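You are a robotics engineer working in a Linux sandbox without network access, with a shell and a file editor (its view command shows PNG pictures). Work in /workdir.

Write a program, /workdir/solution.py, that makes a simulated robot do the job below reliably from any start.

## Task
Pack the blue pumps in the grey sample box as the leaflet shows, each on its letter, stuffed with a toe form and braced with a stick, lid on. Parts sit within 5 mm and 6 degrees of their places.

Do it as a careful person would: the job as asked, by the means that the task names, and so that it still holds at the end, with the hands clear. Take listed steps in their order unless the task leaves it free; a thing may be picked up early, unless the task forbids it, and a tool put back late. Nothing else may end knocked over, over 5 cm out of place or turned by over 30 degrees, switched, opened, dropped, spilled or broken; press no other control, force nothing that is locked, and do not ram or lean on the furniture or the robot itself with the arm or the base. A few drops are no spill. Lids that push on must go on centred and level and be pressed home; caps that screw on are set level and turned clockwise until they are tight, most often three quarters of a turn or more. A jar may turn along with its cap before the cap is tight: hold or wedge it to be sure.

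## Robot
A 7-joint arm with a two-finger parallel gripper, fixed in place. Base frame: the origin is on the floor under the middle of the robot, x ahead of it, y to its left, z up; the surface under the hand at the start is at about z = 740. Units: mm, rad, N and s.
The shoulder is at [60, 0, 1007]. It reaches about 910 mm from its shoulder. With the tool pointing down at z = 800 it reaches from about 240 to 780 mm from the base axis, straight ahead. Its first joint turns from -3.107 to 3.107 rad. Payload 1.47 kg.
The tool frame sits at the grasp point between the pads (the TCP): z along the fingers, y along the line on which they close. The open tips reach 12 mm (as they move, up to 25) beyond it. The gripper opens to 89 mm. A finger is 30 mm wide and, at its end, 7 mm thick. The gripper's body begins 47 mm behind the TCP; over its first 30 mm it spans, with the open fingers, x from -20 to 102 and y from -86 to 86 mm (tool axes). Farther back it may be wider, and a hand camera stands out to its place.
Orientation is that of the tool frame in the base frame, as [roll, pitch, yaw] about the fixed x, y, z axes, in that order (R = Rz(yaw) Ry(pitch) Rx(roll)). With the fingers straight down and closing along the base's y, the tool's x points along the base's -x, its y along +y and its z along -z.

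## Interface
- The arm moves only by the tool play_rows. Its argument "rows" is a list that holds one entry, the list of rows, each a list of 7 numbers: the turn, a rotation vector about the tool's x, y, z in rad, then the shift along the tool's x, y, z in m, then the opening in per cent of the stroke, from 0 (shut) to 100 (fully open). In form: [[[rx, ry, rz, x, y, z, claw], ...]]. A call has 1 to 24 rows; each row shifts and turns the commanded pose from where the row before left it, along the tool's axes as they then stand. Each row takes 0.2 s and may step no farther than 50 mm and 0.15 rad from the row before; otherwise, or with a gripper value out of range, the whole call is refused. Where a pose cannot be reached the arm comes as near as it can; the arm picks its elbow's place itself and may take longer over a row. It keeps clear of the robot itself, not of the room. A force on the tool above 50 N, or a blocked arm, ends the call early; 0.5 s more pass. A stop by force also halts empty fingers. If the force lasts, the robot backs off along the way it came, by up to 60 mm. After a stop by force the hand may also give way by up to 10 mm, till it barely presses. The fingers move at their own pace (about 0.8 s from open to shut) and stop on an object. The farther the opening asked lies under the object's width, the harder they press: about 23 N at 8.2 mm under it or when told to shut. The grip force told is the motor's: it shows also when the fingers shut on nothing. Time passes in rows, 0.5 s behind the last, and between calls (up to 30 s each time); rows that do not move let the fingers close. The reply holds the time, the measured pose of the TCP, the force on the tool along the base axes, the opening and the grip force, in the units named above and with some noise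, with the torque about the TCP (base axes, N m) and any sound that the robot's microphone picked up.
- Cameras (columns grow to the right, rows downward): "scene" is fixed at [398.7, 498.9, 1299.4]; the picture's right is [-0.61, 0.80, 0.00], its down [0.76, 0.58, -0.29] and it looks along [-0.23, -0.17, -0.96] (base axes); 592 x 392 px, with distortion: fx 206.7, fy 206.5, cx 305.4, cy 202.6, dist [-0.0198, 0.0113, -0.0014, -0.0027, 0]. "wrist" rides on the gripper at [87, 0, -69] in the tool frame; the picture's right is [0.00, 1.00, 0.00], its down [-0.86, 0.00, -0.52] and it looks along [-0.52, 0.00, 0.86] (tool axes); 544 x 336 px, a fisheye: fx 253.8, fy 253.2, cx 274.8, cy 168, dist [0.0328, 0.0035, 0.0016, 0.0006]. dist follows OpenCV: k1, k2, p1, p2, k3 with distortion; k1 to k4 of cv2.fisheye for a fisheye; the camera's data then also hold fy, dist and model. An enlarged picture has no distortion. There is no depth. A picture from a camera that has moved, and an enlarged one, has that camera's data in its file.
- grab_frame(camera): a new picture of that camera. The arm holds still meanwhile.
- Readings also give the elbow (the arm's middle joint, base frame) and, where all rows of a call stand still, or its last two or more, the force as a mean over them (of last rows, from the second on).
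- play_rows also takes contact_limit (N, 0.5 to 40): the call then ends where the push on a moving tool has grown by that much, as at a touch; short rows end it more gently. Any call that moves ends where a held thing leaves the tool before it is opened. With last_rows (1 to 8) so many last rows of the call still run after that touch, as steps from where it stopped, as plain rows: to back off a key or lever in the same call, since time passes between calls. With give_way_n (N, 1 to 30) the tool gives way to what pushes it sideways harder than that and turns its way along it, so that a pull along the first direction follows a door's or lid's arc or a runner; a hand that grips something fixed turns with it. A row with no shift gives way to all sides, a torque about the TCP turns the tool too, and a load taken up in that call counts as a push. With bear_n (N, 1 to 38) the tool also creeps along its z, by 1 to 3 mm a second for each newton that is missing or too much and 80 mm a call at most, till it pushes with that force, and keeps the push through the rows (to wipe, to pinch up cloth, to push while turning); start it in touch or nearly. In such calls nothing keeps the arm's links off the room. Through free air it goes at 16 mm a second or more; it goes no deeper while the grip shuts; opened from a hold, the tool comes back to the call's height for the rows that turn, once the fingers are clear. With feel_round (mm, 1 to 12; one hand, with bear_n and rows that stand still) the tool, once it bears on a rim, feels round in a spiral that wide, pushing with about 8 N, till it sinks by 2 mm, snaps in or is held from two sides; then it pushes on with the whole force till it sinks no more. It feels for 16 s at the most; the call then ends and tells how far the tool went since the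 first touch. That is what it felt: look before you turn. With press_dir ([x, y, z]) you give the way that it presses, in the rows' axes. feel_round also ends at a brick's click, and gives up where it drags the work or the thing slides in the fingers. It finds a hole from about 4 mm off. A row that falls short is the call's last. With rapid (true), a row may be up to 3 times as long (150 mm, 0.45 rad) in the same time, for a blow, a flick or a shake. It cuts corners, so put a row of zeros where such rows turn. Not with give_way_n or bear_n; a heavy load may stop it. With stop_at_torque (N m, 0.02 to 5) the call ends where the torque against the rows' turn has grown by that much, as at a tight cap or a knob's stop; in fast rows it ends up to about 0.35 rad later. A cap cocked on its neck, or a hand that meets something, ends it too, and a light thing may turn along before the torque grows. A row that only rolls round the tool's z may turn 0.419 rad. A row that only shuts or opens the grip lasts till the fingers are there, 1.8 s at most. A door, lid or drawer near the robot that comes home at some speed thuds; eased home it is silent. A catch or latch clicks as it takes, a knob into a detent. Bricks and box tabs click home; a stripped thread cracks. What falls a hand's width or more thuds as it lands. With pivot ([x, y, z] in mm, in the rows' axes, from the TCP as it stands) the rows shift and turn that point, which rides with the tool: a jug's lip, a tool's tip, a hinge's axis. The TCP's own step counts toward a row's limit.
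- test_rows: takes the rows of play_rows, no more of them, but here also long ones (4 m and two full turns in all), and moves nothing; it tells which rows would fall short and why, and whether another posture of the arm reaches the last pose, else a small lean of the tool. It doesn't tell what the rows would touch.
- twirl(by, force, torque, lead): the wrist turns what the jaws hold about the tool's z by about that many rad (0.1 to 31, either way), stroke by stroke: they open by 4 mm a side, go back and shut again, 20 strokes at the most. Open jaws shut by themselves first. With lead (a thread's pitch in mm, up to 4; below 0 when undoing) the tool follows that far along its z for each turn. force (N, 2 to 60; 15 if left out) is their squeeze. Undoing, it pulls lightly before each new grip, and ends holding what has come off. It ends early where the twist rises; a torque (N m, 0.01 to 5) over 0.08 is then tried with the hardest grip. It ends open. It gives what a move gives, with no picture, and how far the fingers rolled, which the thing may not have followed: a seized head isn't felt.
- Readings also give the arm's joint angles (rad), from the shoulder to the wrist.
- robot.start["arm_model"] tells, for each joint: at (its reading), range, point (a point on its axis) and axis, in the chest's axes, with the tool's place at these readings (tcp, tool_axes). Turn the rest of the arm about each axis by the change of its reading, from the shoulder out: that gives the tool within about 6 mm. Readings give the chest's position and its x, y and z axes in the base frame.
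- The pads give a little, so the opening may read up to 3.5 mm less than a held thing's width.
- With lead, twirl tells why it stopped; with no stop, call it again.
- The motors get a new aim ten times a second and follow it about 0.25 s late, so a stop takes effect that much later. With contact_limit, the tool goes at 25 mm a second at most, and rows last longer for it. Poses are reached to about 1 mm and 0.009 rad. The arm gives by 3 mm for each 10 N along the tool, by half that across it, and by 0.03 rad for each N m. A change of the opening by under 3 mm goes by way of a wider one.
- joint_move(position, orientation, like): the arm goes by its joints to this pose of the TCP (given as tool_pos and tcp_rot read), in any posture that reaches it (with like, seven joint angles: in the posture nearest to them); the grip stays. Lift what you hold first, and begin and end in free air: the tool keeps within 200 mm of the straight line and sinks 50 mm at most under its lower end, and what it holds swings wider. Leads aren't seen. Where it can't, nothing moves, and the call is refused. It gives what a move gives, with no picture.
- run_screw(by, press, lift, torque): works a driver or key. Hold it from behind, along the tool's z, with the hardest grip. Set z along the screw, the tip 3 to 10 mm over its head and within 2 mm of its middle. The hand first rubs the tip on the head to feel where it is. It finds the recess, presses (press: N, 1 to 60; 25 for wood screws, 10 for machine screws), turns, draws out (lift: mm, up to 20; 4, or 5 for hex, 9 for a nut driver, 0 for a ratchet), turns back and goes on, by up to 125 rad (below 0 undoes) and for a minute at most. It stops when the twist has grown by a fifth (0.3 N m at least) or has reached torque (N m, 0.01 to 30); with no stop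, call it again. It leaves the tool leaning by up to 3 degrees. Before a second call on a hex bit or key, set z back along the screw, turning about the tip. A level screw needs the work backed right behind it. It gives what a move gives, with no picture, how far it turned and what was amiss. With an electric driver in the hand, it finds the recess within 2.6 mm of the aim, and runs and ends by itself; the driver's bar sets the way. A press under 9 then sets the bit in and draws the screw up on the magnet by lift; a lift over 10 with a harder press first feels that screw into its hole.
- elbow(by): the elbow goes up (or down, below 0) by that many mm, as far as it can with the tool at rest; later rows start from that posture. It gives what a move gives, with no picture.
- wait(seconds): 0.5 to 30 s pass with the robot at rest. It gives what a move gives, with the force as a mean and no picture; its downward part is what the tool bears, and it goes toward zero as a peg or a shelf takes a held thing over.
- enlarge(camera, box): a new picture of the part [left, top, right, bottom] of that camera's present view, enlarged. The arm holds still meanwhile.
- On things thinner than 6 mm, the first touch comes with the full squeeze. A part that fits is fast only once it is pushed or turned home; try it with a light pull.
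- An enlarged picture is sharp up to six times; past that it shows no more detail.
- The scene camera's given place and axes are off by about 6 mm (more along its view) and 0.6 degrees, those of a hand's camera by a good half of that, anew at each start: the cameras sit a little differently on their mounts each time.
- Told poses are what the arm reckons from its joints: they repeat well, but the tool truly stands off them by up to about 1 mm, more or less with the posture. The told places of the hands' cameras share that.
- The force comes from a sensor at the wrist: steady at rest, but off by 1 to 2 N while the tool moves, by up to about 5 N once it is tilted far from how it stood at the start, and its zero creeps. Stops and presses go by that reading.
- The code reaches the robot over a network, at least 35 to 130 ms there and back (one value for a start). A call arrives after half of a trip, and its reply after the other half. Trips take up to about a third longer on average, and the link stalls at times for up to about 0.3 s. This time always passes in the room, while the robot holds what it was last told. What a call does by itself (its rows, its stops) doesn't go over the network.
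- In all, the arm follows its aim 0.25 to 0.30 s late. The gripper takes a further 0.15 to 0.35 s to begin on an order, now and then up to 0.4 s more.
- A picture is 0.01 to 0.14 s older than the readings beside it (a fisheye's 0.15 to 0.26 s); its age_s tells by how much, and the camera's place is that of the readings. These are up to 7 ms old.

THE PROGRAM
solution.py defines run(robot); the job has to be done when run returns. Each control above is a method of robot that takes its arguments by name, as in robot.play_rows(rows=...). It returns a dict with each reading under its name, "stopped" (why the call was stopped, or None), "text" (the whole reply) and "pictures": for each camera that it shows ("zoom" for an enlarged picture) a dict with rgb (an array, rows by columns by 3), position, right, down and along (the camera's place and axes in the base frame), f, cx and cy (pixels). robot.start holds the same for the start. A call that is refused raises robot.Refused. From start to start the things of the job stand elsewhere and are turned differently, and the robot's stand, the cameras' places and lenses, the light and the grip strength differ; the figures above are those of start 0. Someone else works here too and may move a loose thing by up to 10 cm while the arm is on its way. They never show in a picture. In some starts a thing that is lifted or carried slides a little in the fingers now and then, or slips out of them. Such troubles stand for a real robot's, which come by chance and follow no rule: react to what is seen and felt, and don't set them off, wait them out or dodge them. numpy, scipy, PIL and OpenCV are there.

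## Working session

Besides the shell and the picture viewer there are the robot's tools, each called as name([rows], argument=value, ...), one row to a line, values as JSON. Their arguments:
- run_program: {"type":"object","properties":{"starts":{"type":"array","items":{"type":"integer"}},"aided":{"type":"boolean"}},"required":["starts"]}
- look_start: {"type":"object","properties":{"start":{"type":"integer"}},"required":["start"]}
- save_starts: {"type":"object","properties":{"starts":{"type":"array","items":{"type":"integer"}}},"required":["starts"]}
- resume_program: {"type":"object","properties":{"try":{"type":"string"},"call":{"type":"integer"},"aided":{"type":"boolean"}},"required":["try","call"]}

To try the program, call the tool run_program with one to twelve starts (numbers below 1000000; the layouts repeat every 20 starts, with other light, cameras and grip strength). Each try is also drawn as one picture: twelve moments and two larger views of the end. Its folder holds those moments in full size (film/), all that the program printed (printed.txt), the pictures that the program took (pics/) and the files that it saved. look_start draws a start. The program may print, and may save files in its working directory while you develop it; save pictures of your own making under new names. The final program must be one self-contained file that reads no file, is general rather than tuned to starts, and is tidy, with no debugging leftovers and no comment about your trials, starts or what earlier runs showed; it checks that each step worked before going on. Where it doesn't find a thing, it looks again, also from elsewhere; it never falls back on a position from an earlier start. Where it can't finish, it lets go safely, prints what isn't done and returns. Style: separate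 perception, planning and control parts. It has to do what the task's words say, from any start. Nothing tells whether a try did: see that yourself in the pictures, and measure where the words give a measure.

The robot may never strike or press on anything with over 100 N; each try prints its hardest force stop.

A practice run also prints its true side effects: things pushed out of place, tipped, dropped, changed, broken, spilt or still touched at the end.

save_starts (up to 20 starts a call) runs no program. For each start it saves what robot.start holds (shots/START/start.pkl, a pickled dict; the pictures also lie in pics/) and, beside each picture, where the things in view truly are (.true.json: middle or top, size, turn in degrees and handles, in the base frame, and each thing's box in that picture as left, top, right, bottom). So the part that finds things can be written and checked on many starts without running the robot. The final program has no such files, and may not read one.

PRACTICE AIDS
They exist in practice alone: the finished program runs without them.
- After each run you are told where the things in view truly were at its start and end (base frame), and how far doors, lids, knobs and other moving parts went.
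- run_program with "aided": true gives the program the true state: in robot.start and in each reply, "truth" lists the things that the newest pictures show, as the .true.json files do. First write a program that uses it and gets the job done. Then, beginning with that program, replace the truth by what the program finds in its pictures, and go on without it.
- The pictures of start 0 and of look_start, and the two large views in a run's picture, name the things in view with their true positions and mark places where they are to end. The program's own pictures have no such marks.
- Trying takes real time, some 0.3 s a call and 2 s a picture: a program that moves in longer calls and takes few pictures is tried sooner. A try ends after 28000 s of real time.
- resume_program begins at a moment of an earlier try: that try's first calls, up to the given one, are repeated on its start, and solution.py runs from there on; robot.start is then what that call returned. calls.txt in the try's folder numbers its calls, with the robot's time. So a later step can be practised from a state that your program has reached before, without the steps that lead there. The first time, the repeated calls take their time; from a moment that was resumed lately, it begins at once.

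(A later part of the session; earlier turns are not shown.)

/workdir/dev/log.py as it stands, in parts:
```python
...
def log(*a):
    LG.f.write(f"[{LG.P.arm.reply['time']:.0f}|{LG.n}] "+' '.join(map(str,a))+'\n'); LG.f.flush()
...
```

run_program(starts=[67,71,68,62,73,74], aided=true)

```text
start 67: the program ran to its end; ended at 702 s after 326 calls; force stops 0; side effects: none; picture: runs/030_start67/film.png
truly, at the start (base frame, mm): sample box middle [360.0, 387.0, 787.0], turned -43.0 degrees; sample box lid middle [144.0, 576.0, 756.0], turned 43.0 degrees; box divider middle [247.0, 271.0, 775.0], turned -35.0 degrees; left blue pump middle [553.0, 109.0, 781.0], turned -135.0 degrees; pulp toe form middle [562.0, 276.0, 755.0], turned -138.0 degrees; shoe stick middle [716.0, 206.0, 759.0], turned -109.0 degrees; right blue pump middle [488.0, 25.0, 781.0], turned -134.0 degrees; pulp toe form middle [603.0, 172.0, 755.0], turned -129.0 degrees; shoe stick middle [730.0, 246.0, 759.0], turned -109.0 degrees; drying sachet middle [694.0, 93.0, 748.0], turned -41.0 degrees; heel tip carton middle [327.0, 733.0, 752.0], turned -112.0 degrees; leaflet middle [510.0, 510.0, 963.0], turned -45.0 degrees
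truly, at the end (base frame, mm): sample box middle [359.0, 388.0, 787.0], turned -44.0 degrees; sample box lid middle [358.0, 389.0, 820.0], turned -44.0 degrees; leaflet middle [510.0, 510.0, 963.0], turned -45.0 degrees
truly, parts that move: pink shoebox right inner wall turns from 90 (shut) to 0 (open) degrees: 0 at the start, 0 to 0 on the way, 0 at the end; pink shoebox right wall top turns from 90 (shut) to 0 (open) degrees: 0 at the start, 0 to 0 on the way, 0 at the end

start 71: the program ran to its end; ended at 64 s after 35 calls; force stops 0; side effects: none; picture: runs/030_start71/film.png
truly, at the start (base frame, mm): sample box middle [414.0, 92.0, 787.0], turned -97.0 degrees; sample box lid middle [402.0, 425.0, 756.0], turned -8.0 degrees; box divider middle [250.0, 100.0, 775.0], turned -88.0 degrees; left blue pump middle [368.0, -214.0, 781.0], turned 180.0 degrees; pulp toe form middle [530.0, -140.0, 755.0], turned 175.0 degrees; shoe stick middle [612.0, -207.0, 759.0], turned -174.0 degrees; right blue pump middle [263.0, -228.0, 781.0], turned 179.0 degrees; pulp toe form middle [452.0, -177.0, 755.0], turned -165.0 degrees; shoe stick middle [654.0, -203.0, 759.0], turned -174.0 degrees; drying sachet middle [531.0, -266.0, 748.0], turned -125.0 degrees; stick rest middle [632.0, -205.0, 750.0], turned -84.0 degrees; flannel middle [356.0, -493.0, 757.0], its own corners [[250.0, -478.0, 742.0], [340.0, -531.0, 742.0], [458.0, -521.0, 741.0], [380.0, -429.0, 741.0]], 23% lying open; leaflet middle [622.0, 100.0, 963.0], turned -90.0 degrees
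truly, at the end (base frame, mm): sample box middle [414.0, 92.0, 787.0], turned -97.0 degrees; sample box lid middle [402.0, 425.0, 756.0], turned -8.0 degrees; box divider middle [277.0, 40.0, 775.0], turned -88.0 degrees; left blue pump middle [368.0, -214.0, 781.0], turned 180.0 degrees; pulp toe form middle [530.0, -140.0, 755.0], turned 175.0 degrees; shoe stick middle [612.0, -207.0, 759.0], turned -174.0 degrees; right blue pump middle [263.0, -228.0, 781.0], turned 179.0 degrees; pulp toe form middle [452.0, -177.0, 755.0], turned -165.0 degrees; shoe stick middle [654.0, -203.0, 759.0], turned -174.0 degrees; drying sachet middle [531.0, -266.0, 748.0], turned -125.0 degrees; leaflet middle [622.0, 100.0, 963.0], turned -90.0 degrees

start 68: the program ran to its end; ended at 668 s after 313 calls; force stops 0; side effects: none; picture: runs/030_start68/film.png
truly, at the start (base frame, mm): sample box middle [343.0, 404.0, 787.0], turned -40.0 degrees; sample box lid middle [108.0, 581.0, 756.0], turned 44.0 degrees; box divider middle [254.0, 263.0, 775.0], turned -43.0 degrees; left blue pump middle [558.0, 107.0, 781.0], turned -134.0 degrees; pulp toe form middle [545.0, 266.0, 755.0], turned -146.0 degrees; shoe stick middle [675.0, 263.0, 759.0], turned -149.0 degrees; right blue pump middle [490.0, 46.0, 781.0], turned -135.0 degrees; pulp toe form middle [639.0, 159.0, 755.0], turned -136.0 degrees; shoe stick middle [711.0, 285.0, 759.0], turned -149.0 degrees; drying sachet middle [697.0, 124.0, 748.0], turned -39.0 degrees; heel tip carton middle [331.0, 729.0, 752.0], turned -160.0 degrees; flannel middle [742.0, -97.0, 757.0], its own corners [[656.0, -161.0, 742.0], [757.0, -135.0, 742.0], [834.0, -45.0, 741.0], [714.0, -35.0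, 741.0]], 23% lying open
truly, at the end (base frame, mm): sample box lid middle [340.0, 407.0, 820.0], turned -40.0 degrees; leaflet middle [510.0, 510.0, 963.0], turned -45.0 degrees; stick rest middle [692.0, 274.0, 750.0], turned -59.0 degrees
truly, parts that move: pink shoebox right inner wall turns from 90 (shut) to 0 (open) degrees: 0 at the start, 0 to 0 on the way, 0 at the end; pink shoebox right wall top turns from 90 (shut) to 0 (open) degrees: 0 at the start, 0 to 0 on the way, 0 at the end

start 62: the program ran to its end; ended at 47 s after 21 calls; force stops 0; side effects: none; picture: runs/030_start62/film.png
truly, at the start (base frame, mm): sample box middle [520.0, 17.0, 787.0], turned -84.0 degrees; sample box lid middle [496.0, 322.0, 756.0], turned -7.0 degrees; box divider middle [355.0, 35.0, 775.0], turned -93.0 degrees; left blue pump middle [470.0, -320.0, 781.0], turned 178.0 degrees; pulp toe form middle [584.0, -228.0, 755.0], turned 168.0 degrees; shoe stick middle [674.0, -299.0, 759.0], turned 165.0 degrees; right blue pump middle [362.0, -311.0, 781.0], turned 179.0 degrees; pulp toe form middle [577.0, -315.0, 755.0], turned 167.0 degrees; shoe stick middle [714.0, -310.0, 759.0], turned 165.0 degrees; drying sachet middle [564.0, -408.0, 748.0], turned -76.0 degrees; leaflet middle [722.0, 0.0, 963.0], turned -90.0 degrees
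truly, at the end (base frame, mm): sample box middle [483.0, -9.0, 787.0], turned -85.0 degrees; sample box lid middle [496.0, 322.0, 756.0], turned -7.0 degrees; box divider middle [355.0, 35.0, 775.0], turned -93.0 degrees; left blue pump middle [470.0, -320.0, 781.0], turned 178.0 degrees; pulp toe form middle [584.0, -228.0, 755.0], turned 168.0 degrees; shoe stick middle [674.0, -299.0, 759.0], turned 165.0 degrees; right blue pump middle [362.0, -311.0, 781.0], turned 179.0 degrees; pulp toe form middle [577.0, -315.0, 755.0], turned 167.0 degrees; shoe stick middle [714.0, -310.0, 759.0], turned 165.0 degrees; drying sachet middle [564.0, -408.0, 748.0], turned -76.0 degrees; leaflet middle [722.0, 0.0, 963.0], turned -90.0 degrees

start 73: the program ran to its end; ended at 628 s after 308 calls; force stops 0; side effects: none; picture: runs/030_start73/film.png
truly, at the start (base frame, mm): sample box middle [364.0, 359.0, 787.0], turned -49.0 degrees; sample box lid middle [120.0, 587.0, 756.0], turned 37.0 degrees; box divider middle [208.0, 290.0, 775.0], turned -43.0 degrees; left blue pump middle [553.0, 109.0, 781.0], turned -135.0 degrees; pulp toe form middle [559.0, 227.0, 755.0], turned -135.0 degrees; shoe stick middle [641.0, 233.0, 759.0], turned -137.0 degrees; right blue pump middle [469.0, 29.0, 781.0], turned -134.0 degrees; pulp toe form middle [635.0, 147.0, 755.0], turned -136.0 degrees; shoe stick middle [672.0, 262.0, 759.0], turned -137.0 degrees; drying sachet middle [695.0, 94.0, 748.0], turned -52.0 degrees; heel tip carton middle [321.0, 718.0, 752.0], turned -126.0 degrees; leaflet middle [510.0, 510.0, 963.0], turned -45.0 degrees
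truly, at the end (base frame, mm): sample box middle [363.0, 361.0, 787.0], turned -49.0 degrees; sample box lid middle [361.0, 361.0, 820.0], turned -49.0 degrees; leaflet middle [510.0, 510.0, 963.0], turned -45.0 degrees; stick rest middle [656.0, 247.0, 750.0], turned -47.0 degrees
truly, parts that move: pink shoebox right inner wall turns from 90 (shut) to 0 (open) degrees: 0 at the start, 0 to 0 on the way, 0 at the end; pink shoebox right wall top turns from 90 (shut) to 0 (open) degrees: 0 at the start, 0 to 0 on the way, 0 at the end

start 74: the program ran to its end; ended at 631 s after 299 calls; force stops 0; side effects: none; picture: runs/030_start74/film.png
truly, at the start (base frame, mm): sample box middle [348.0, 372.0, 787.0], turned -44.0 degrees; sample box lid middle [129.0, 587.0, 756.0], turned 47.0 degrees; box divider middle [247.0, 273.0, 775.0], turned -45.0 degrees; left blue pump middle [553.0, 109.0, 781.0], turned -135.0 degrees; pulp toe form middle [542.0, 247.0, 755.0], turned -123.0 degrees; shoe stick middle [679.0, 234.0, 759.0], turned -144.0 degrees; right blue pump middle [475.0, 43.0, 781.0], turned -135.0 degrees; pulp toe form middle [612.0, 173.0, 755.0], turned -140.0 degrees; shoe stick middle [713.0, 258.0, 759.0], turned -144.0 degrees; drying sachet middle [682.0, 114.0, 748.0], turned -47.0 degrees; heel tip carton middle [287.0, 743.0, 752.0], turned -118.0 degrees; leaflet middle [510.0, 510.0, 963.0], turned -45.0 degrees
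truly, at the end (base frame, mm): sample box middle [348.0, 372.0, 787.0], turned -44.0 degrees; sample box lid middle [348.0, 375.0, 820.0], turned -44.0 degrees; leaflet middle [510.0, 510.0, 963.0], turned -45.0 degrees; stick rest middle [698.0, 247.0, 750.0], turned -54.0 degrees
truly, parts that move: pink shoebox right inner wall turns from 90 (shut) to 0 (open) degrees: 0 at the start, 0 to 0 on the way, 0 at the end; pink shoebox right wall top turns from 90 (shut) to 0 (open) degrees: 0 at the start, 0 to 0 on the way, 0 at the end; pink shoebox right outer wall turns from 90 (shut) to 0 (open) degrees: -0 at the start, -0 to -0 on the way, -0 at the end
```

```bash
cd /workdir; cat > dev/s.sh <<'E'
#!/bin/bash
# summary of a batch: dev/s.sh 023
for d in /workdir/runs/$1_*; do echo "== $(basename $d)"; grep -E "PRINT|FAIL|CRASH|Error|NUDGE|TURN_BOX|TAKE_BACK|GIVE" $d/log.txt | sed -E 's/Once more: //; s/PRINT //; s/: the force on the tool.*/ force/; s/; the comm.*//; s/  +/ /g' | cut -c1-${2:-100} | head -${3:-12}; done
E
dev/s.sh 030; cat runs/030_start71/log.txt | cut -c1-200 | tail -32; cat runs/030_start62/log.txt | cut -c1-200 | tail -22
```

```text
== 030_start62
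[47|21] the box is not where it was.
[47|21] the divider cannot be gripped where it lies.
[47|21] the divider cannot be gripped where it lies.
[47|21] the divider cannot be gripped where it lies.
[47|21] the divider cannot be gripped where it lies.
[47|21] the divider cannot be gripped where it lies.
[47|21] the divider cannot be gripped where it lies.
[47|21] Not done: the divider is not packed. Still out of the box: lid, divider, left pump, right 
[47|21] GIVE_UP 
== 030_start67
[255|126] #30 still toe form FAIL m0.00 n147 c0.22 (-23.9,93.4,0.5,-12.9|t0/0) fit(-24.0,93.2,0.5,-1
[255|126] the toe form is not under the hand.
[260|130] the toe form is not where it was.
[664|310] NUDGE_LID 
== 030_start68
[473|216] the carton does not go in.
[486|224] the carton does not go in.
[630|297] NUDGE_LID 
== 030_start71
[56|27] #8 still divider FAIL m0.00 n279 c0.11 (61.3,25.1,0.0,-0.4|t0/0) fit(61.3,23.4,0.0,0.6|t0/0)
[56|27] the divider is not under the hand.
[60|31] the divider is not where it was.
[64|35] the divider is not where it was.
[64|35] the divider cannot be gripped where it lies.
[64|35] the divider cannot be gripped where it lies.
[64|35] the divider cannot be gripped where it lies.
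[64|35] the divider cannot be gripped where it lies.
[64|35] Not done: the divider is not packed. Still out of the box: lid, divider, left pump, right 
[64|35] GIVE_UP 
== 030_start73
[567|277] the lid does not go in.
[591|292] NUDGE_LID 
== 030_start74
[592|282] NUDGE_LID 
[45|21] SURVEY box(-0.3,-0.6,0.0,0.4 lid(0.4,0.2,0.0,-0.3 divider(0.3,0.6,0.0,-0.3 left pu(-0.4,-0.6,-0.5,-0.0 right p(0.2,-1.4,-0.5,0.0 stick r(0.6,1.4,0.0,0.3 stick(0.5,0.8,0.0,0.3 stick(1.1,0.9,0.0
[45|21] FETCH divider
[53|25]   #7 locat divider OK m0.67 n296 c0.82 (0.4,0.2,0.0,-0.4|t0/0) 
[56|26]   MOVED box divider [ 27. -60.   0.] tilt 0
[56|27]   #8 still divider FAIL m0.00 n279 c0.11 (61.3,25.1,0.0,-0.4|t0/0) fit(61.3,23.4,0.0,0.6|t0/0)
[56|27] PRINT Once more: the divider is not under the hand.
[58|28] FETCH divider
[60|31]   #9 locat divider OK m0.42 n208 c0.63 (25.0,0.1,0.0,-0.1|t0/0) 
[60|31] PRINT Once more: the divider is not where it was.
[62|32] FETCH divider
[64|35]   #10 locat divider OK m0.67 n270 c0.76 (-0.1,0.5,0.0,-0.0|t0/0) 
[64|35] PRINT Once more: the divider is not where it was.
[64|35] FETCH divider
[64|35] DRAG divider
[64|35] PRINT Once more: the divider cannot be gripped where it lies.
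[64|35] FETCH divider
[64|35] DRAG divider
[64|35] PRINT Once more: the divider cannot be gripped where it lies.
[64|35] FETCH divider
[64|35] DRAG divider
[64|35] PRINT Once more: the divider cannot be gripped where it lies.
[64|35] FETCH divider
[64|35] DRAG divider
[64|35] PRINT Once more: the divider cannot be gripped where it lies.
[64|35] PRINT Not done: the divider is not packed. Still out of the box: lid, divider, left pump, right 
[64|35] GIVE_UP 
[64|35] END cpu 22
[47|21] PRINT Once more: the box is not where it was.
[47|21] FETCH divider
[47|21] DRAG divider
[47|21] PRINT Once more: the divider cannot be gripped where it lies.
[47|21] FETCH divider
[47|21] DRAG divider
[47|21] PRINT Once more: the divider cannot be gripped where it lies.
[47|21] FETCH divider
[47|21] DRAG divider
[47|21] PRINT Once more: the divider cannot be gripped where it lies.
[47|21] FETCH divider
[47|21] DRAG divider
[47|21] PRINT Once more: the divider cannot be gripped where it lies.
[47|21] FETCH divider
[47|21] DRAG divider
[47|21] PRINT Once more: the divider cannot be gripped where it lies.
[47|21] FETCH divider
[47|21] DRAG divider
[47|21] PRINT Once more: the divider cannot be gripped where it lies.
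[47|21] PRINT Not done: the divider is not packed. Still out of the box: lid, divider, left pump, right 
[47|21] GIVE_UP 
[47|21] END cpu 25
```

```bash
cd /workdir; cat dev/src/40_eye.py dev/src/60_control.py
```

```text
# ======================================================================================
# Perception: where the things are
# ======================================================================================

CONVINCING = 0.33


def lying(shape, spread):
    """The spread of a guess that may slide and turn on what it lies on."""
    return spread, spread, 0, 0, 0, min(0.15, 1.3 * spread / shape.radius)


class Eye:
    """Keeps the poses of the kit's things up to date from wrist-camera pictures."""

    def __init__(self, kit):
        self.kit, self.mount, self.tone = kit, None, 1.0

    def view(self, picture, tool, opening):
        """A picture made ready for use. The first one has to show the open fingers."""
        if self.mount is None:
            first = View(picture, np.zeros(6), tool, opening, 150 / np.median(picture["rgb"]))
            self.mount = seat_camera([first])
            self.tone = white_balance([first], [(FINGERTIPS, tool)], "hand")
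        return View(picture, self.mount, tool, opening, self.tone)

    def scene(self, *but):
        return [(part.shape, part.pose) for part in self.kit.known(*but)]

    def find_table(self, views):
        station = self.kit.station
        spots = Chart(views, shift(*SHOULDER[:2], TABLE), (1600, 1600), 14).search(*table_swatch(), 3)
        best = max((fit(views, Guess(station.shape, spot, lying(station.shape, 15)), []) for spot in spots),
                   key=lambda guess: guess.merit)
        if best.merit > CONVINCING:
            station.pose = best.pose
        return best.merit > CONVINCING

    def balance(self, views):
        self.tone = white_balance(views, self.scene(), "table")
        for view in views:
            view.retone(self.tone)

    def calibrate(self, views):
        """Refits the camera's seat together with all that the views show with open fingers."""
        parts = self.kit.known()
        guesses = [Guess(part.shape, part.pose, lying(part.shape, 5)) for part in parts]
        fingers = Guess(FINGERTIPS, np.eye(4), np.zeros(6), rides=True)
        self.mount = settle(views, [*guesses, fingers], [], (4, 2.5, 1.5, 1, 1), self.mount)
        for part, guess in zip(parts, guesses):
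            part.pose = guess.pose

    def _fits(self, part, views, starts):
        """The part fitted from several starting poses, each time with what is packed into it."""
        others, cargo = self.scene(part), self._cargo(part)
        return [fit(views, Guess(part.shape, start, lying(part.shape, 6)),
                    others + [(shape, start @ pose) for shape, pose in cargo]) for start in starts]

    def _cargo(self, part):
        return [(rider.shape, inverse(part.pose) @ rider.pose) for rider in self.kit.riders(part)]

    def _likely_places(self, part, views, nearby):
        kit = self.kit
        cell = np.clip(part.shape.radius / 22, 3, 7)
        middle, size = kit.station.pose @ shift(TABLE_DEPTH / 2), (TABLE_DEPTH + 20, 2 * TABLE_SIDE + 20)
        if nearby:
            middle, size = shift(*part.pose[:2, 3], TABLE), np.full(2, 240 + 2 * part.shape.radius)
        chart = Chart(views, middle, size, cell, self.scene(part))
        places = []
        for rest in part.rests:
            pattern = swatch([(part.shape, rest), *self._cargo(part)], cell)
            places += [spot @ rest for spot in chart.search(*pattern, 4, part.twofold)]
        if part in kit.sticks and kit.rest.pose is not None:
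            places += [kit.rest.pose @ notch for notch in NOTCHES]
        return places

    def locate(self, part, views, nearby=False):
        """Searches the table, or the part's surroundings, for it; tells whether it was found."""
        last = [] if part.pose is None else [part.pose]
        guesses = self._fits(part, views, last + self._likely_places(part, views, nearby))
        merits = [guess.merit + 0.04 * (k < len(last)) for k, guess in enumerate(guesses)]
        for k, guess in enumerate(guesses):
            if part.twin and part.twin.pose is not None and gap(guess.pose, part.twin.pose)[0] < 20:
                merits[k] = 0
        best = guesses[int(np.argmax(merits))]
        if max(merits) <= CONVINCING:
            return False
        pose = part.nearest(best.pose, part.pose) if last else best.pose
        unmoved = last and gap(pose, part.pose)[0] < 3
        self.kit.move(part, blend(part.pose, pose, 0.6) if unmoved else pose)
        return True

    def tell_pumps_apart(self, views):
        """Swaps the places of the two pumps if their outlines fit better that way."""
        left, right = self.kit.pumps
        others = self.scene(left, right)
        (left_here, left_there), (right_there, right_here) = (
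            [fit(views, Guess(pump.shape, place.pose, lying(pump.shape, 6)), others) for place in (left, right)]
            for pump in (left, right))
        if left_there.merit + right_there.merit > left_here.merit + right_here.merit:
            left.pose, right.pose = left_there.pose, right_there.pose

    def track(self, part, views, spread=None):
        """Refits a part near where it was; tells whether it is there."""
        spread = lying(part.shape, 1.5) if spread is None else spread
        guess = fit(views, Guess(part.shape, part.pose, spread), self.scene(part) + [
            (rider.shape, rider.pose) for rider in self.kit.riders(part)])
        if guess.merit > CONVINCING:
            self.kit.move(part, guess.pose)
        return guess.merit > CONVINCING

    def find_near(self, part, seat, views):
        """Searches all round a seat for the part that should be on it; tells whether it is there."""
        others = self.scene(part) + [(rider.shape, rider.pose) for rider in self.kit.riders(part)]
        best = max((fit(views, Guess(part.shape, start, spread), others) for start in (seat, part.pose)
                    for spread in ((3, 3, 1, 0.02, 0.02, 0.05), (7, 7, 5, 0.08, 0.08, 0.1))), key=lambda guess: guess.merit)
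        if best.merit > CONVINCING:
            self.kit.move(part, best.pose)
        return best.merit > CONVINCING

    def still_there(self, part, view, shape=None, within=4.5):
        """Whether a view, which need not be good for measuring, shows a part where it was."""
        guess = fit([view], Guess(shape or part.shape, part.pose, lying(part.shape, 3)), self.scene(part))
        distance, angle = gap(guess.pose, part.pose)
        return guess.merit > CONVINCING and distance < within and angle < rad(5)

    def find_lid_on_box(self, view):
        """Finds the lid down on the box or riding on its rim; tells whether it is there at all."""
        box, lid = self.kit.box, self.kit.lid
        sink = LID_HEIGHT - CARD
        seats = [shift(z=BOX_HEIGHT - sink * share) @ turn(x=x * sink / BOX_WIDTH, y=y * sink / BOX_LENGTH)
                 for x, y in itertools.product((0, 1, -1), repeat=2) for share in [1 - (abs(x) + abs(y)) / 2]]
        seats.append(shift(z=BOX_HEIGHT))
        chart = Chart([view], shift(*box.pose[:2, 3], TABLE), (620, 620), 7)
        spot = lid.nearest(chart.search(*swatch([(lid.shape, seats[0])], 7), 1, True)[0], box.pose)
        best = max((fit([view], Guess(lid.shape, place @ seat, (7, 7, 3, 0.03, 0.02, 0.04)), [])
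                    for place in (box.pose, spot) for seat in seats), key=lambda guess: guess.merit)
        found = best.merit > CONVINCING and best.pose[2, 3] > TABLE + BOX_HEIGHT - sink - 12
        if found:
            if np.linalg.norm((best.pose - box.pose)[:2, 3]) > 25:
                self.kit.move(box, shift(*best.pose[:2, 3], TABLE) @ turn(z=heading(best.pose)))
            lid.pose = best.pose
        return found

    def missed(self, view, parts):
        """Those of the parts that the view should show well, and does not."""
        gone = []
        for part in parts:
            guess = Guess(part.shape, part.pose, lying(part.shape, 2))
            settle([view], [guess], [item for item in self.scene() if item[1] is not part.pose], (2.5,))
            if guess.seen > 45 and guess.support < 0.25:
                gone.append(part)
        return gone

    def refit_load(self, view):
        """Finds how the load sits in the fingers now; tells whether it is seen there."""
        kit, others = self.kit, self.scene(self.kit.load)
        shape = kit.load.shape
        firm, slid = (Guess(shape, kit.firm_hold, kit.load.legible * spread, shift(z=12), rides=True) for spread in
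                      ((min(0.7, shape.radius / 180), 0.6, 3, 0.03, 0.04, 0.03), (5, 1, 7, 0.06, 0.25, 0.06)))
        settle([view], [firm], others, (2.5, 1.4, 0.9))
        best = slid if fit([view], slid, others).merit > firm.merit + 0.12 else firm
        if best.merit > CONVINCING:
            kit.hold = best.pose
            if best is slid:
                kit.firm_hold = kit.hold
            kit.move(kit.load, view.tool @ kit.hold)
        return best.merit > CONVINCING


# ======================================================================================
# Control
# ======================================================================================


class Arm:
    """Moves the tool through poses and keeps the latest readings."""

    def __init__(self, robot):
        self.robot = robot
        self.claw = 100.0
        self._note(robot.start)

    def _note(self, reply):
        self.pose = shift(*reply["tool_pos"])
        self.pose[:3, :3] = Rotation.from_euler("xyz", reply["tcp_rot"]).as_matrix()
        self.force = np.array(reply["ft_force"], float)
        self.opening = float(np.clip(reply["gripper_width"], 0, FULL_OPENING))
        self.joints = np.array(reply["joint angles"], float)
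        self.stopped = reply["stopped"]
        self.reply = reply

    def _rows(self, poses, step):
        rows, here = [], self.pose
        for pose in poses:
            distance, angle = gap(here, pose)
            count = int(np.ceil(max(distance / step, angle / min(0.145, step / 100)) - 0.02))
            for there in [blend(here, pose, (k + 1) / count) for k in range(count)]:
                between = inverse(here) @ there
                rows.append([*rotation_vector(between), *between[:3, 3] / 1000, self.claw])
                here = there
        return rows

    def _play(self, rows, **options):
        self._note(self.robot.play_rows(rows=[np.array(rows, float).tolist()], **options))

    def follow(self, poses, step=48.0, **options):
        """Goes through the poses in rows of at most `step` mm; tells whether nothing stopped it."""
        rows = self._rows(poses, step)
        for part in np.array_split(rows + [[0] * 6 + [self.claw]], len(rows) // 24 + 1) if rows else ():
            self._play(part, **options)
            if self.stopped:
                return False
        distance, angle = gap(self.pose, poses[-1])
        if distance > 7 or angle > 0.06:
            raise Trouble("the arm falls short")
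        return True

    def wipe(self, goal, force):
        """Builds up a downward push on what the tool touches, keeps it on the way to the goal, and draws back."""
        rows = [[0] * 6 + [self.claw]] * 6 + self._rows([goal], max(6, gap(self.pose, goal)[0] / 17))
        self._play(rows, bear_n=force, press_dir=(-self.pose[2, :3]).tolist())
        self._play(self._rows([self.pose @ shift(z=-35)], 7))

    def set_opening(self, opening):
        claw = float(np.clip(100 * opening / FULL_OPENING, 0, 100))
        if claw != self.claw:
            self.claw = claw
            self._play([[0] * 6 + [claw]] * 2)

    def picture(self):
        return self.robot.grab_frame(camera="wrist")["pictures"]["wrist"]

    def raise_elbow(self):
        """Brings the elbow back up if it has drifted to one side."""
        if abs(self.joints[2]) > 0.6:
            self._note(self.robot.elbow(by=300))

    def pose_at(self, joints):
        """Where the tool is, roughly, at these joint angles."""
        model = self.robot.start["arm_model"]
        pose, tool = shift(z=SHOULDER[2]), shift(*model["tcp"])
        tool[:3, :3] = Rotation.from_matrix(np.transpose(model["tool_axes"])).as_matrix()
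        for angle, at, point, axis in zip(joints, model["at"], model["point"], model["axis"]):
            pose = pose @ about(point, turn(*unit(axis) * (angle - at)))
        return pose @ tool

    def swing(self, goal, posture):
        """Goes to a pose by the joints, into the posture nearest to this one."""
        angles = Rotation.from_matrix(goal[:3, :3]).as_euler("xyz")
        try:
            self._note(self.robot.joint_move(position=goal[:3, 3].tolist(), orientation=angles.tolist(),
                                             like=posture.tolist()))
        except self.robot.Refused as refusal:
            raise Trouble(f"the arm cannot swing there ({refusal})") from None
```

```bash
cd /workdir; cat dev/src/50_planning.py
```

```text
# ======================================================================================
# Planning
# ======================================================================================

DOWN = turn(x=np.pi)
ARM_LENGTH, WRIST_BACK, WRIST_SIDE = 648.0, 247.0, 76.0
SPIN_LIMIT = rad(168)
SAFE_HEIGHT = TABLE + BOX_HEIGHT + 18
WIDE_BERTH = 25.0
TOUCH_OPENING = 4.0
RETREAT, DRAG_STANDOFF, PINCH_ROOM = 28.0, 36.0, 18.0
UNFIT = 100.0
DITHER = [(0, 0), (0, 0), (1.5, 1.5), (-1.5, -1.5), (1.5, -1.5), (-1.5, 1.5)]
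# The stand's plate, the arm's foot, and the mast on the plate.
ROBOT_SOLIDS = [(-135, 165, -130, 215, 0, TABLE), (-15, 135, -75, 75, 0, 1100), (-127, -77, 143, 193, 0, 1600)]
MAST = np.array([-102.0, 168.0])


class Trouble(Exception):
    """A step did not go as planned."""


def downward(x=0.0, y=0.0, z=0.0, spin=0.0):
    """The tool pointing down, with its camera standing out toward the direction `spin`."""
    return shift(x, y, z) @ turn(z=spin) @ DOWN


def to_polar(tool):
    """A tool pose as bearing, radius, height, spin from that bearing, and lean after that spin."""
    offset = tool[:3, 3] - SHOULDER
    bearing = np.arctan2(offset[1], offset[0])
    local = turn(z=-bearing) @ tool
    lean = unit(np.cross(-UP, local[:3, 2])) * (np.pi - tilt(local))
    spin = heading(turn(*-lean) @ local)
    return np.array([bearing, np.hypot(*offset[:2]), tool[2, 3], spin, *carry(turn(z=-spin), lean)[:2]])


def from_polar(polar):
    bearing, radius, height, spin, *lean = polar
    return (shift(*SHOULDER[:2]) @ turn(z=bearing) @ shift(radius, 0, height)
            @ turn(z=spin) @ turn(*lean) @ DOWN)


def overhead(point, height):
    """The tool pose in which the camera looks straight down on a point from this height."""
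    bearing, radius, *_ = to_polar(downward(*point))
    return from_polar([bearing, radius - 39, TABLE + height - 104, 0, 0, -rad(31)])


def lookout(station, point, height):
    """A pose over the free part of the table from which the camera has a good view of a point."""
    x, y, _ = carry(inverse(station.pose), point)
    return overhead(carry(station.pose, (np.clip(x, 60, 250), np.clip(y, -380, 380), 0)), height)


def spare_reach(tool):
    """By how much the arm is longer than it has to be for this pose."""
    back = carry(inverse(tool), SHOULDER) + WRIST_BACK * UP
    return ARM_LENGTH - np.hypot(np.hypot(*back[:2]) - WRIST_SIDE, back[2])


def strain(tool):
    """Zero for a pose that the arm takes with ease, and more the nearer it is to its limits."""
    _, radius, _, spin, *_ = to_polar(tool)
    past_mast = np.linalg.norm(carry(tool, -WRIST_BACK * UP)[:2] - MAST)
    return (max(0, 14 - spare_reach(tool)) + max(0, 190 - radius) + max(0, 185 - past_mast) / 3
            + max(0, np.degrees(abs(spin) - SPIN_LIMIT)))


def upright_posture(tool):
    """Joint angles, roughly, with the elbow up over the line from the shoulder to the wrist."""
    bearing, _, _, spin, *_ = to_polar(tool)
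    return np.array([bearing, -0.2, 0, 2.0, 0, 1.3, -spin])


def levelling_postures(station):
    """Joint angles that lay the tool level at the table's left, the elbow passing ahead of the mast."""
    postures = rad(np.linspace((-40, 0, 90, 115, -20, 60, 10), (28, 48, 82, 128, -113, 133, 44), 3))
    postures[:, 0] += heading(station.pose)
    return postures


@functools.lru_cache(64)
def hand(opening):
    return Solids.within(hand_bounds(opening))


def room(parts):
    """The blocks that the hand and its load have to keep clear of."""
    return sum((part.solids.at(part.pose) for part in parts), Solids.within(ROBOT_SOLIDS))


def straight(start, goal, step=15.0):
    """Poses along the straight way, the goal included."""
    distance, angle = gap(start, goal)
    count = max(1, int(np.ceil(max(distance / step, angle / 0.1))))
    return [blend(start, goal, (k + 1) / count) for k in range(count)]


def sweep(start, goal):
    """Poses along a way round the robot on which the wrist stays within its range."""
    a, b = to_polar(start), to_polar(goal)
    span = np.abs(b - a)
    count = max(1, int(np.ceil(max(gap(start, goal)[0] / 36, (span[0] + np.linalg.norm(span[3:])) / 0.14))))
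    return [from_polar(a + (b - a) * (k + 1) / count) for k in range(count)]


def overhead_room(station):
    """What bounds travel: the furniture, and loose things wherever they may have been moved."""
    layer = Solids.within([-40, TABLE_DEPTH, -900, 900, 0, BOX_HEIGHT + 10 - WIDE_BERTH])
    return room([station]) + layer.at(station.pose)


def route(station, body, start, goal):
    """A sweep well clear of everything, whose ends have straight ways to the two poses."""
    fixed = overhead_room(station)

    def ends(pose):
        needed = min(WIDE_BERTH, fixed.clearance(body, [pose])) - 1
        for offset in itertools.product((0, -90, -180, -280), (0, 90, -90), (0, 60, 130)):
            end = shift(*station.pose[:3, :3] @ offset) @ pose
            leg = straight(pose, end)
            if (max(map(strain, leg)) <= strain(pose) + 4 and fixed.clearance(body, [end]) >= WIDE_BERTH
                    and fixed.clearance(body, leg) >= needed):
                yield np.linalg.norm(offset), end

    pairs = sorted(itertools.product(ends(start), ends(goal)), key=lambda pair: pair[0][0] + pair[1][0])
    for (_, first), (_, last) in pairs:
        way = sweep(first, last)
        if min(map(spare_reach, way)) > 3 and fixed.clearance(body, way) >= WIDE_BERTH - 1:
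            return [first, *way]
    raise Trouble("there is no clear way")


def aloft(body, pose):
    """The pose, raised until the hand and its load are at the travelling height."""
    return raised(pose, max(0, SAFE_HEIGHT - body.at(pose).lowest()))


def way_out(obstacles, body, first):
    """Poses that lead from close work up to the travelling height, and how clear they stay."""
    enough = min(8, obstacles.clearance(body, [first]) - 1)
    options = []
    for distance, bearing in [(0, 0), *itertools.product((35, 70, 110), np.arange(8) * np.pi / 4)]:
        aside = shift(distance * np.cos(bearing), distance * np.sin(bearing)) @ first
        way = [first, aside, aloft(body, aside)]
        margin = obstacles.clearance(body, straight(first, aside) + straight(aside, way[2]))
        margin = min(margin, 12 - strain(aside), 12 - strain(way[2]))
        if margin >= enough:
            return way, margin
        options.append((margin - distance / 30, len(options), way, margin))
    return max(options)[2:]


def awkwardness(obstacles, body, poses):
    """Zero for roomy poses within easy reach, and UNFIT or more for those that cannot be taken."""
    clearance, effort = obstacles.clearance(body, poses), max(map(strain, poses))
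    return max(0, 12 - clearance) + effort + UNFIT * (clearance < 3 or effort > 8)


def about(point, rotation):
    """The pose that turns about an axis through this point."""
    return shift(*point) @ rotation @ shift(*np.negative(point))


class Task:
    """How a part is gripped, and how it gets to its seat in the part that takes it, its host.

    `grips` are (cost, tool pose in the part's frame).  `lead_in` lists the part's poses in the
    host's frame, from the one at which it is last looked at to the one at which it is let go.
    `openings` are those before the grip, in it and after it.  The lead-in ends at a push of `push`,
    and may end `slack` short.  A part that cannot be gripped where it lies is dragged by one of its
    `handholds` (x, y, height of the tips, direction, width) or, failing that, by one of its `tops`.
    """

    def __init__(self, part, host, seat, grips, openings, lead_in):
        self.part, self.host, self.seat, self.grips = part, host, seat, grips
        self.opening, self.width, self.release = openings
        self.lead_in = lead_in
        self.turns = [(0, symmetry) for symmetry in part.symmetries]
        self.standoff, self.postures, self.guides = 32, [], [host]
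        self.push, self.slack, self.misses = 3, 5, 0
        self.handholds, self.tops, self.hold = [], [], None

    def fills(self, opening):
        """Whether shut fingers that stand this far apart can have the part between them."""
        return max(0.5 * self.width, self.width - 4) < opening < self.width + 2.5

    def aim(self):
        return self.host.pose

    def tool_path(self, hold):
        """The tool's poses along the lead-in, a little to another side after each miss."""
        aim = self.aim() @ shift(*DITHER[self.misses % len(DITHER)])
        return [aim @ pose @ inverse(hold) for pose in self.lead_in]

    def lead_out(self, tool):
        """The tool's poses after it has let go."""
        return [tool @ shift(z=-RETREAT)]

    def in_place(self):
        """Whether the part is on its seat, with a margin for the error of seeing it."""
        seat = self.host.pose @ self.seat
        off = inverse(seat) @ self.part.nearest(self.part.pose, seat)
        angle = np.arccos(min(off[0, 0], 1)) if self.part.name == "stick" else gap(np.eye(4), off)[1]
        return np.linalg.norm(off[:3, 3]) < 4.2 and angle < rad(5.2)


def divider_task(kit):
    """The divider passes the box's rim over the pockets, and only then moves back into the bay."""
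    grips = [(0, symmetry @ downward(50, 0, 72)) for symmetry in kit.divider.symmetries]
    seat = shift(BAY_MIDDLE, 0, CARD)
    lead_in = [shift(x, 0, z) @ seat for x, z in ((9, 74), (-1, 68), (0, 45), (0, -0.5))]
    task = Task(kit.divider, kit.box, seat, grips, (30, 2.6, 14), lead_in)
    task.slack = 8
    task.handholds = [(x, 0, 50, 0, 2.6) for x in (-90, 0, 90)]
    return task


def pump_task(kit, pump, side):
    """A pump is pinched by that wall of its heel cup which will face the divider."""
    seat = shift(BAY_MIDDLE, side * SHOE_LANE, CARD) @ turn(z=np.pi * (side < 0))
    grips = [(cost, downward(-68, -26.3, 69.4, rad(spin))) for cost, spin in ((0, 6), (8, 186))]
    task = Task(pump, kit.box, seat, grips, (24, 5.7, 9), [seat @ shift(0, 1, z) for z in (14, -0.5)])
    task.handholds = [(-92, 0, 42, 0, 59), (50, -5 * side, 4, 0, 68)]
    return task


def form_task(form, pump, side):
    """A form is held by its fork and slid down the insole, rolled so that the hand clears the box."""
    y, angle = -4.3 * side, rad(5 if side > 0 else 8)
    roll = about((10, 0, 0), turn(z=-0.4 * angle)) @ about((0, 0, 12), turn(x=angle))
    grips = [(cost + lean / 3, about((-12.5, 0, 23), turn(y=rad(lean))) @ downward(-28, 0, 47.9, spin))
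             for cost, spin in ((0, np.pi), (8, 0)) for lean in (0, 10, 20)]
    lead_in = [shift(x, y, z) @ about((-11, 0, 0), turn(y=rad(dive))) @ roll
               for x, z, dive in ((12, 27, 6), (28, 20, 7), (43, 13.5, 4), (55, 9.3, 0))]
    task = Task(form, pump, shift(53, y, 5.5), grips, (29, 18, 23), lead_in)
    task.handholds, task.push, task.slack = [(0.7, 0, 3.5, 90, 61.5), (-24, 0, 14, 0, 18)], 5, 6.5
    return task


class Bracing(Task):
    """A stick comes down ahead of its seat, to pass the heel cup's rim, and drops into the fork."""

    def __init__(self, stick, form, pump, side):
        seat = shift(39.5, -4.3 * side, 26) @ turn(y=rad(9)) @ shift(-75)
        lead_in = [shift(x, 0, z) @ seat @ turn(x=rad(10)) for x, z in ((6, 17), (0, 10), (0, 0))]
        grips = [(0, downward(24, 0, 19.7)), (1, downward(20, 0, 19.7))]
        super().__init__(stick, pump, seat, grips, (20, 7, 13), lead_in)
        self.turns = [(abs(roll) / 10, flip @ turn(x=rad(roll)))
                      for flip in stick.symmetries for roll in range(-30, 31, 6)]
        self.guides, self.slack = [pump, form], 8
        self.handholds = [(x, 0, -3, 0, 7) for x in (-66, 0, 66)]

    def aim(self):
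        """The pump's frame, turned about the stick's rear end so that the stick points at the fork."""
        pump, form = self.guides
        rear, fork = carry(self.seat, (-75, 0, 0)), carry(inverse(pump.pose) @ form.pose, (-20, 0, 25))
        return pump.pose @ about(rear, turn(z=np.clip((fork - rear)[1] / 140, -0.05, 0.05)))


def pocket_task(kit, part, side, tips, drop):
    """A thing for a pocket is held by its ends, with the finger tips `tips` mm over its foot."""
    length, width, height = part.shape.high - part.shape.low
    seat = shift(POCKET_X, side * POCKET_Y, POCKET_FLOOR) @ turn(z=np.pi / 2)
    grips = [(abs(lean) / 3, shift(z=tips + 15.5 * abs(np.sin(rad(lean)))) @ turn(x=rad(lean))
              @ downward(0, 0, finger_reach(length), spin))
             for spin in (np.pi / 2, -np.pi / 2) for lean in (0, 10, -10, 20, -20) if abs(lean) <= 2 * tips]
    task = Task(part, kit.box, seat, grips, (length + 14, length, length + 6), [raised(seat, 18), raised(seat, drop)])
    task.handholds = [(0, 0, 4, 90, length), *((x, 0, 4, 0, width) for x in (-14, 0, 14))]
    task.tops = [(x, 0, height) for x in (-14, 0, 14)]
    return task


class Closing(Task):
    """The lid is held by one end and hooked over the box's far end, one corner after the other."""

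    def __init__(self, kit):
        def tilted(ahead, above, roll=0, swerve=0):
            end = LID_LENGTH / 2 - CARD
            return (shift(ahead - end, 0, BOX_HEIGHT + above) @ turn(z=swerve / LID_LENGTH)
                    @ turn(y=rad(9)) @ turn(x=rad(roll)) @ shift(end))

        pinch = shift(z=-finger_reach(LID_HEIGHT))
        grips = [(abs(skew) / 3, shift(14 - LID_LENGTH / 2, 0, LID_HEIGHT / 2) @ turn(z=rad(skew))
                  @ turn(y=np.pi / 2) @ turn(z=np.pi / 2) @ pinch) for skew in range(-12, 17, 4)]
        lead_in = [tilted(8, 68, 5, -8), tilted(8, 46.5, 5, -8), tilted(8, 46.5, 5, 3.5), tilted(8, 38, 0, 2),
                   tilted(6, 27), tilted(1.5, 27)]
        seat = shift(z=BOX_HEIGHT + CARD - LID_HEIGHT)
        super().__init__(kit.lid, kit.box, seat, grips, (50, LID_HEIGHT, 50), lead_in)
        self.standoff, self.postures, self.guides = 45, levelling_postures(kit.station), []
        self.tops = [(x, y, LID_HEIGHT) for x, y in ((0, 0), (70, 0), (-70, 0), (0, 50), (0, -50))]

    def lead_out(self, tool):
        """The lower finger slopes down before it is drawn out, or the lid's wall catches on its tip."""
        wall = carry(self.host.pose, (-LID_LENGTH / 2, 0, BOX_HEIGHT + 18))
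        sloped = about(wall, turn(*self.host.pose[:3, 1] * rad(20))) @ tool
        return [sloped, sloped @ shift(z=-RETREAT)]


def packing_order(kit):
    """The leaflet's steps. The left pump and the carton go on the box's +y side."""
    sides = (1, -1)
    return [divider_task(kit),
            *(pump_task(kit, pump, side) for pump, side in zip(kit.pumps, sides)),
            *map(form_task, kit.forms, kit.pumps, sides),
            *map(Bracing, kit.sticks, kit.forms, kit.pumps, sides),
            pocket_task(kit, kit.carton, 1, 13, -0.5), pocket_task(kit, kit.sachet, -1, 8.5, 3.5),
            Closing(kit)]


def seating_cost(kit, task, hold):
    """How awkward it is to bring a part to its seat when it sits in the hand like this."""
    path, body = task.tool_path(hold), hand(task.release)
    path += task.lead_out(path[-1])
    snug = room([kit.box]).clearance(body, path)
    return awkwardness(room([kit.station]), body, path) + max(0, -snug) + UNFIT * (snug < -4)


def rank_grips(kit, task, pose):
    """(cost, tool pose in the part's frame, resulting hold) for a part in this pose, best first."""
    around, body = room(kit.known(task.part)), hand(task.opening)
    options = []
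    for (cost, grip), (extra, turned) in itertools.product(task.grips, task.turns):
        tool = pose @ turned @ grip
        cost += extra + awkwardness(around, body, [tool, tool @ shift(z=-task.standoff)])
        if cost < UNFIT:
            options.append((cost + seating_cost(kit, task, inverse(grip)), turned @ grip, inverse(grip)))
    return sorted((option for option in options if option[0] < UNFIT), key=lambda option: option[0])


def plan_pick(kit, task):
    """The grip, the hold and the way down to it, for a part as it lies; None if there is none."""
    around = room(kit.known(task.part))
    for _, grip, hold in rank_grips(kit, task, task.part.pose)[:6]:
        way, margin = way_out(around, hand(task.opening), task.part.pose @ grip @ shift(z=-task.standoff))
        if margin > 2:
            return grip, hold, way[::-1]
    return None


def helpful_slides(kit, task):
    """Shifts across the table after which a part can be gripped, best first."""
    part = task.part
    around, loose = room(kit.known(part)), room(kit.known(part, kit.station))

    def room_along(poses):
        return min(7, loose.clearance(part.solids, poses), around.clearance(part.solids, [raised(p, 8) for p in poses]))

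    options, needed = [], room_along([part.pose]) - 1
    for bearing in np.arange(24) * np.pi / 12:
        for distance in range(20, 200, 12):
            slide = shift(*kit.station.pose[:3, :3] @ (distance * np.cos(bearing), distance * np.sin(bearing), 0))
            x, y, _ = carry(inverse(kit.station.pose) @ slide @ part.pose, part.shape.corners).T
            if (x.mean() < max(70, 0.6 * part.shape.radius) or np.abs(y).max() > TABLE_SIDE + 4
                    or room_along([slide @ part.pose]) < needed):
                break
            options += [(cost + distance / 25, slide) for cost, *_ in rank_grips(kit, task, slide @ part.pose)[:1]]
    return sorted(options, key=lambda option: option[0])


def plan_box_turn(kit, closing):
    """A pinch on the box's near wall, and the least move of the box that brings the lid's seat in reach."""
    box, hold = kit.box, inverse(closing.grips[1][1])
    around, outline = room(kit.known(box)), kit.lid.solids.at(closing.seat) + box.solids.at(raised(np.eye(4), 8))
    for angle, pull in itertools.product((5, 10, 15, 20), (0, 15, 30)):
        move = shift(*kit.station.pose[:3, 0] * -pull) @ about(box.pose[:3, 3], turn(z=rad(angle)))
        if (strain(move @ closing.tool_path(hold)[-1]) == 0
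                and around.clearance(outline, [move @ box.pose]) > 6):
            pinches = [box.pose @ downward(0, 1 - BOX_WIDTH / 2, BOX_HEIGHT + 10, spin) for spin in (0, np.pi)]
            return min(pinches, key=strain), move
    raise Trouble("the box stands out of reach for the lid")


def plan_nudge(kit, across, stroke):
    """Where the fingers begin and end a push on a lid that rides on the box's rim, and whether from on top.

    The push goes toward the edge that rides, or, with `across` at 1 or -1, along that edge.
    It is made on the lid's side if there is room for that.
    """
    lid, half = kit.lid.pose, np.array([LID_LENGTH, LID_WIDTH]) / 2
    need = 2 * half * lid[2, :2] + carry(inverse(lid), kit.box.pose[:3, 3] + BOX_HEIGHT * UP)[:2]
    rides_twice = lid[2, 3] > TABLE + BOX_HEIGHT - 7 and abs(need[0]) > 2
    uphill = np.sign(need) * np.eye(2)[0 if rides_twice else np.abs(need).argmax()]
    way = across * np.array([-uphill[1], uphill[0]]) if across else uphill
    toward, reach = turn(z=heading(lid) + np.arctan2(way[1], way[0])), finger_reach(TOUCH_OPENING)
    side = shift(*carry(lid, (*half * (0.6 * abs(across) * uphill - way), LID_HEIGHT - 12))) @ toward
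    options = [[side @ downward(x - 15.5, 0, reach, spin) for x in (-12, stroke)] for spin in (0, np.pi)]
    costs = [awkwardness(room([kit.station]), hand(TOUCH_OPENING), poses) for poses in options]
    if min(costs) < 8:
        return *options[np.argmin(costs)], False
    top = shift(*carry(lid, (*0.75 * half * uphill, LID_HEIGHT))) @ downward(0, 0, reach, heading(kit.station.pose))
    return top, shift(*toward[:3, 0] * (stroke + 3)) @ top, True


def leaning(x, y, z, spin, lean, cant, width):
    """The tool with its lowest point at height z, leaning along its fingers' faces and canted across them."""
    tool = (shift(x, y) @ turn(z=rad(spin)) @ turn(y=rad(lean)) @ turn(x=rad(cant))
            @ downward(-10 * np.sign(lean), 0, finger_reach(width)))
    return raised(tool, z - hand(width).at(tool).lowest())


def grasps(task):
    """(cost, tool pose in the part's frame, opening) for ways to pinch a part or to bear on it."""
    for x, y, z, spin, width in task.handholds:
        tip, inner = finger_reach(width), max(0, width / 2 - 4)
        pads = [Solids.within([-11, 11, side * inner, side * inner, tip - 30, tip - 4.5]) for side in (1, -1)]
        for flip, skew, lean, cant in itertools.product((0, 180), range(-20, 21, 10), range(-60, 61, 15), range(-21, 22, 7)):
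            tool = leaning(x, y, z + abs(cant) / 7, spin + flip + skew, lean, cant, width)
            if all(task.part.solids.clearance(pad, [tool]) < 0 for pad in pads):
                yield (lean / 20) ** 2 + abs(skew) / 4 + abs(cant) / 3, tool, width + PINCH_ROOM
    for top, spin, lean, cant in itertools.product(task.tops, range(0, 360, 30), range(-40, 41, 20), (0, 20, -20)):
        cost = 30 + np.hypot(*top[:2]) / 5 + (abs(lean) + abs(cant)) / 3
        yield cost, leaning(*top, spin, lean, cant, TOUCH_OPENING), TOUCH_OPENING


def plan_drag(kit, task):
    """For a part that cannot be gripped where it lies: the way down, the grasp, its opening, the slide."""
    part, around, options = task.part, room(kit.known(task.part)), []
    for cost, grasp, opening in grasps(task):
        tool, body = part.pose @ grasp, hand(opening)
        if strain(tool) < 8 and part.solids.clearance(body, [raised(grasp, 3)]) > 2:
            cost += abs(to_polar(tool)[3]) + awkwardness(around, body, [tool, tool @ shift(z=-DRAG_STANDOFF)])
            options += [(cost, tool, opening)] * int(cost < UNFIT)
    slides, loose, plans = helpful_slides(kit, task), room(kit.known(part, kit.station)), []
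    for cost, tool, opening in sorted(options, key=lambda option: option[0])[:12]:
        way, margin = way_out(around, hand(opening), tool @ shift(z=-DRAG_STANDOFF))
        for extra, slide in slides[:12] if margin > 2 else ():
            extra += sum(awkwardness(things, hand(opening), straight(tool, slide @ tool)) for things in (around, loose))
            plans += [(cost + extra, way[::-1], tool, opening, slide)] * int(extra < UNFIT)
    if not plans:
        raise Trouble(f"the {part.name} cannot be gripped where it lies")
    return min(plans, key=lambda plan: plan[0])[1:]
```

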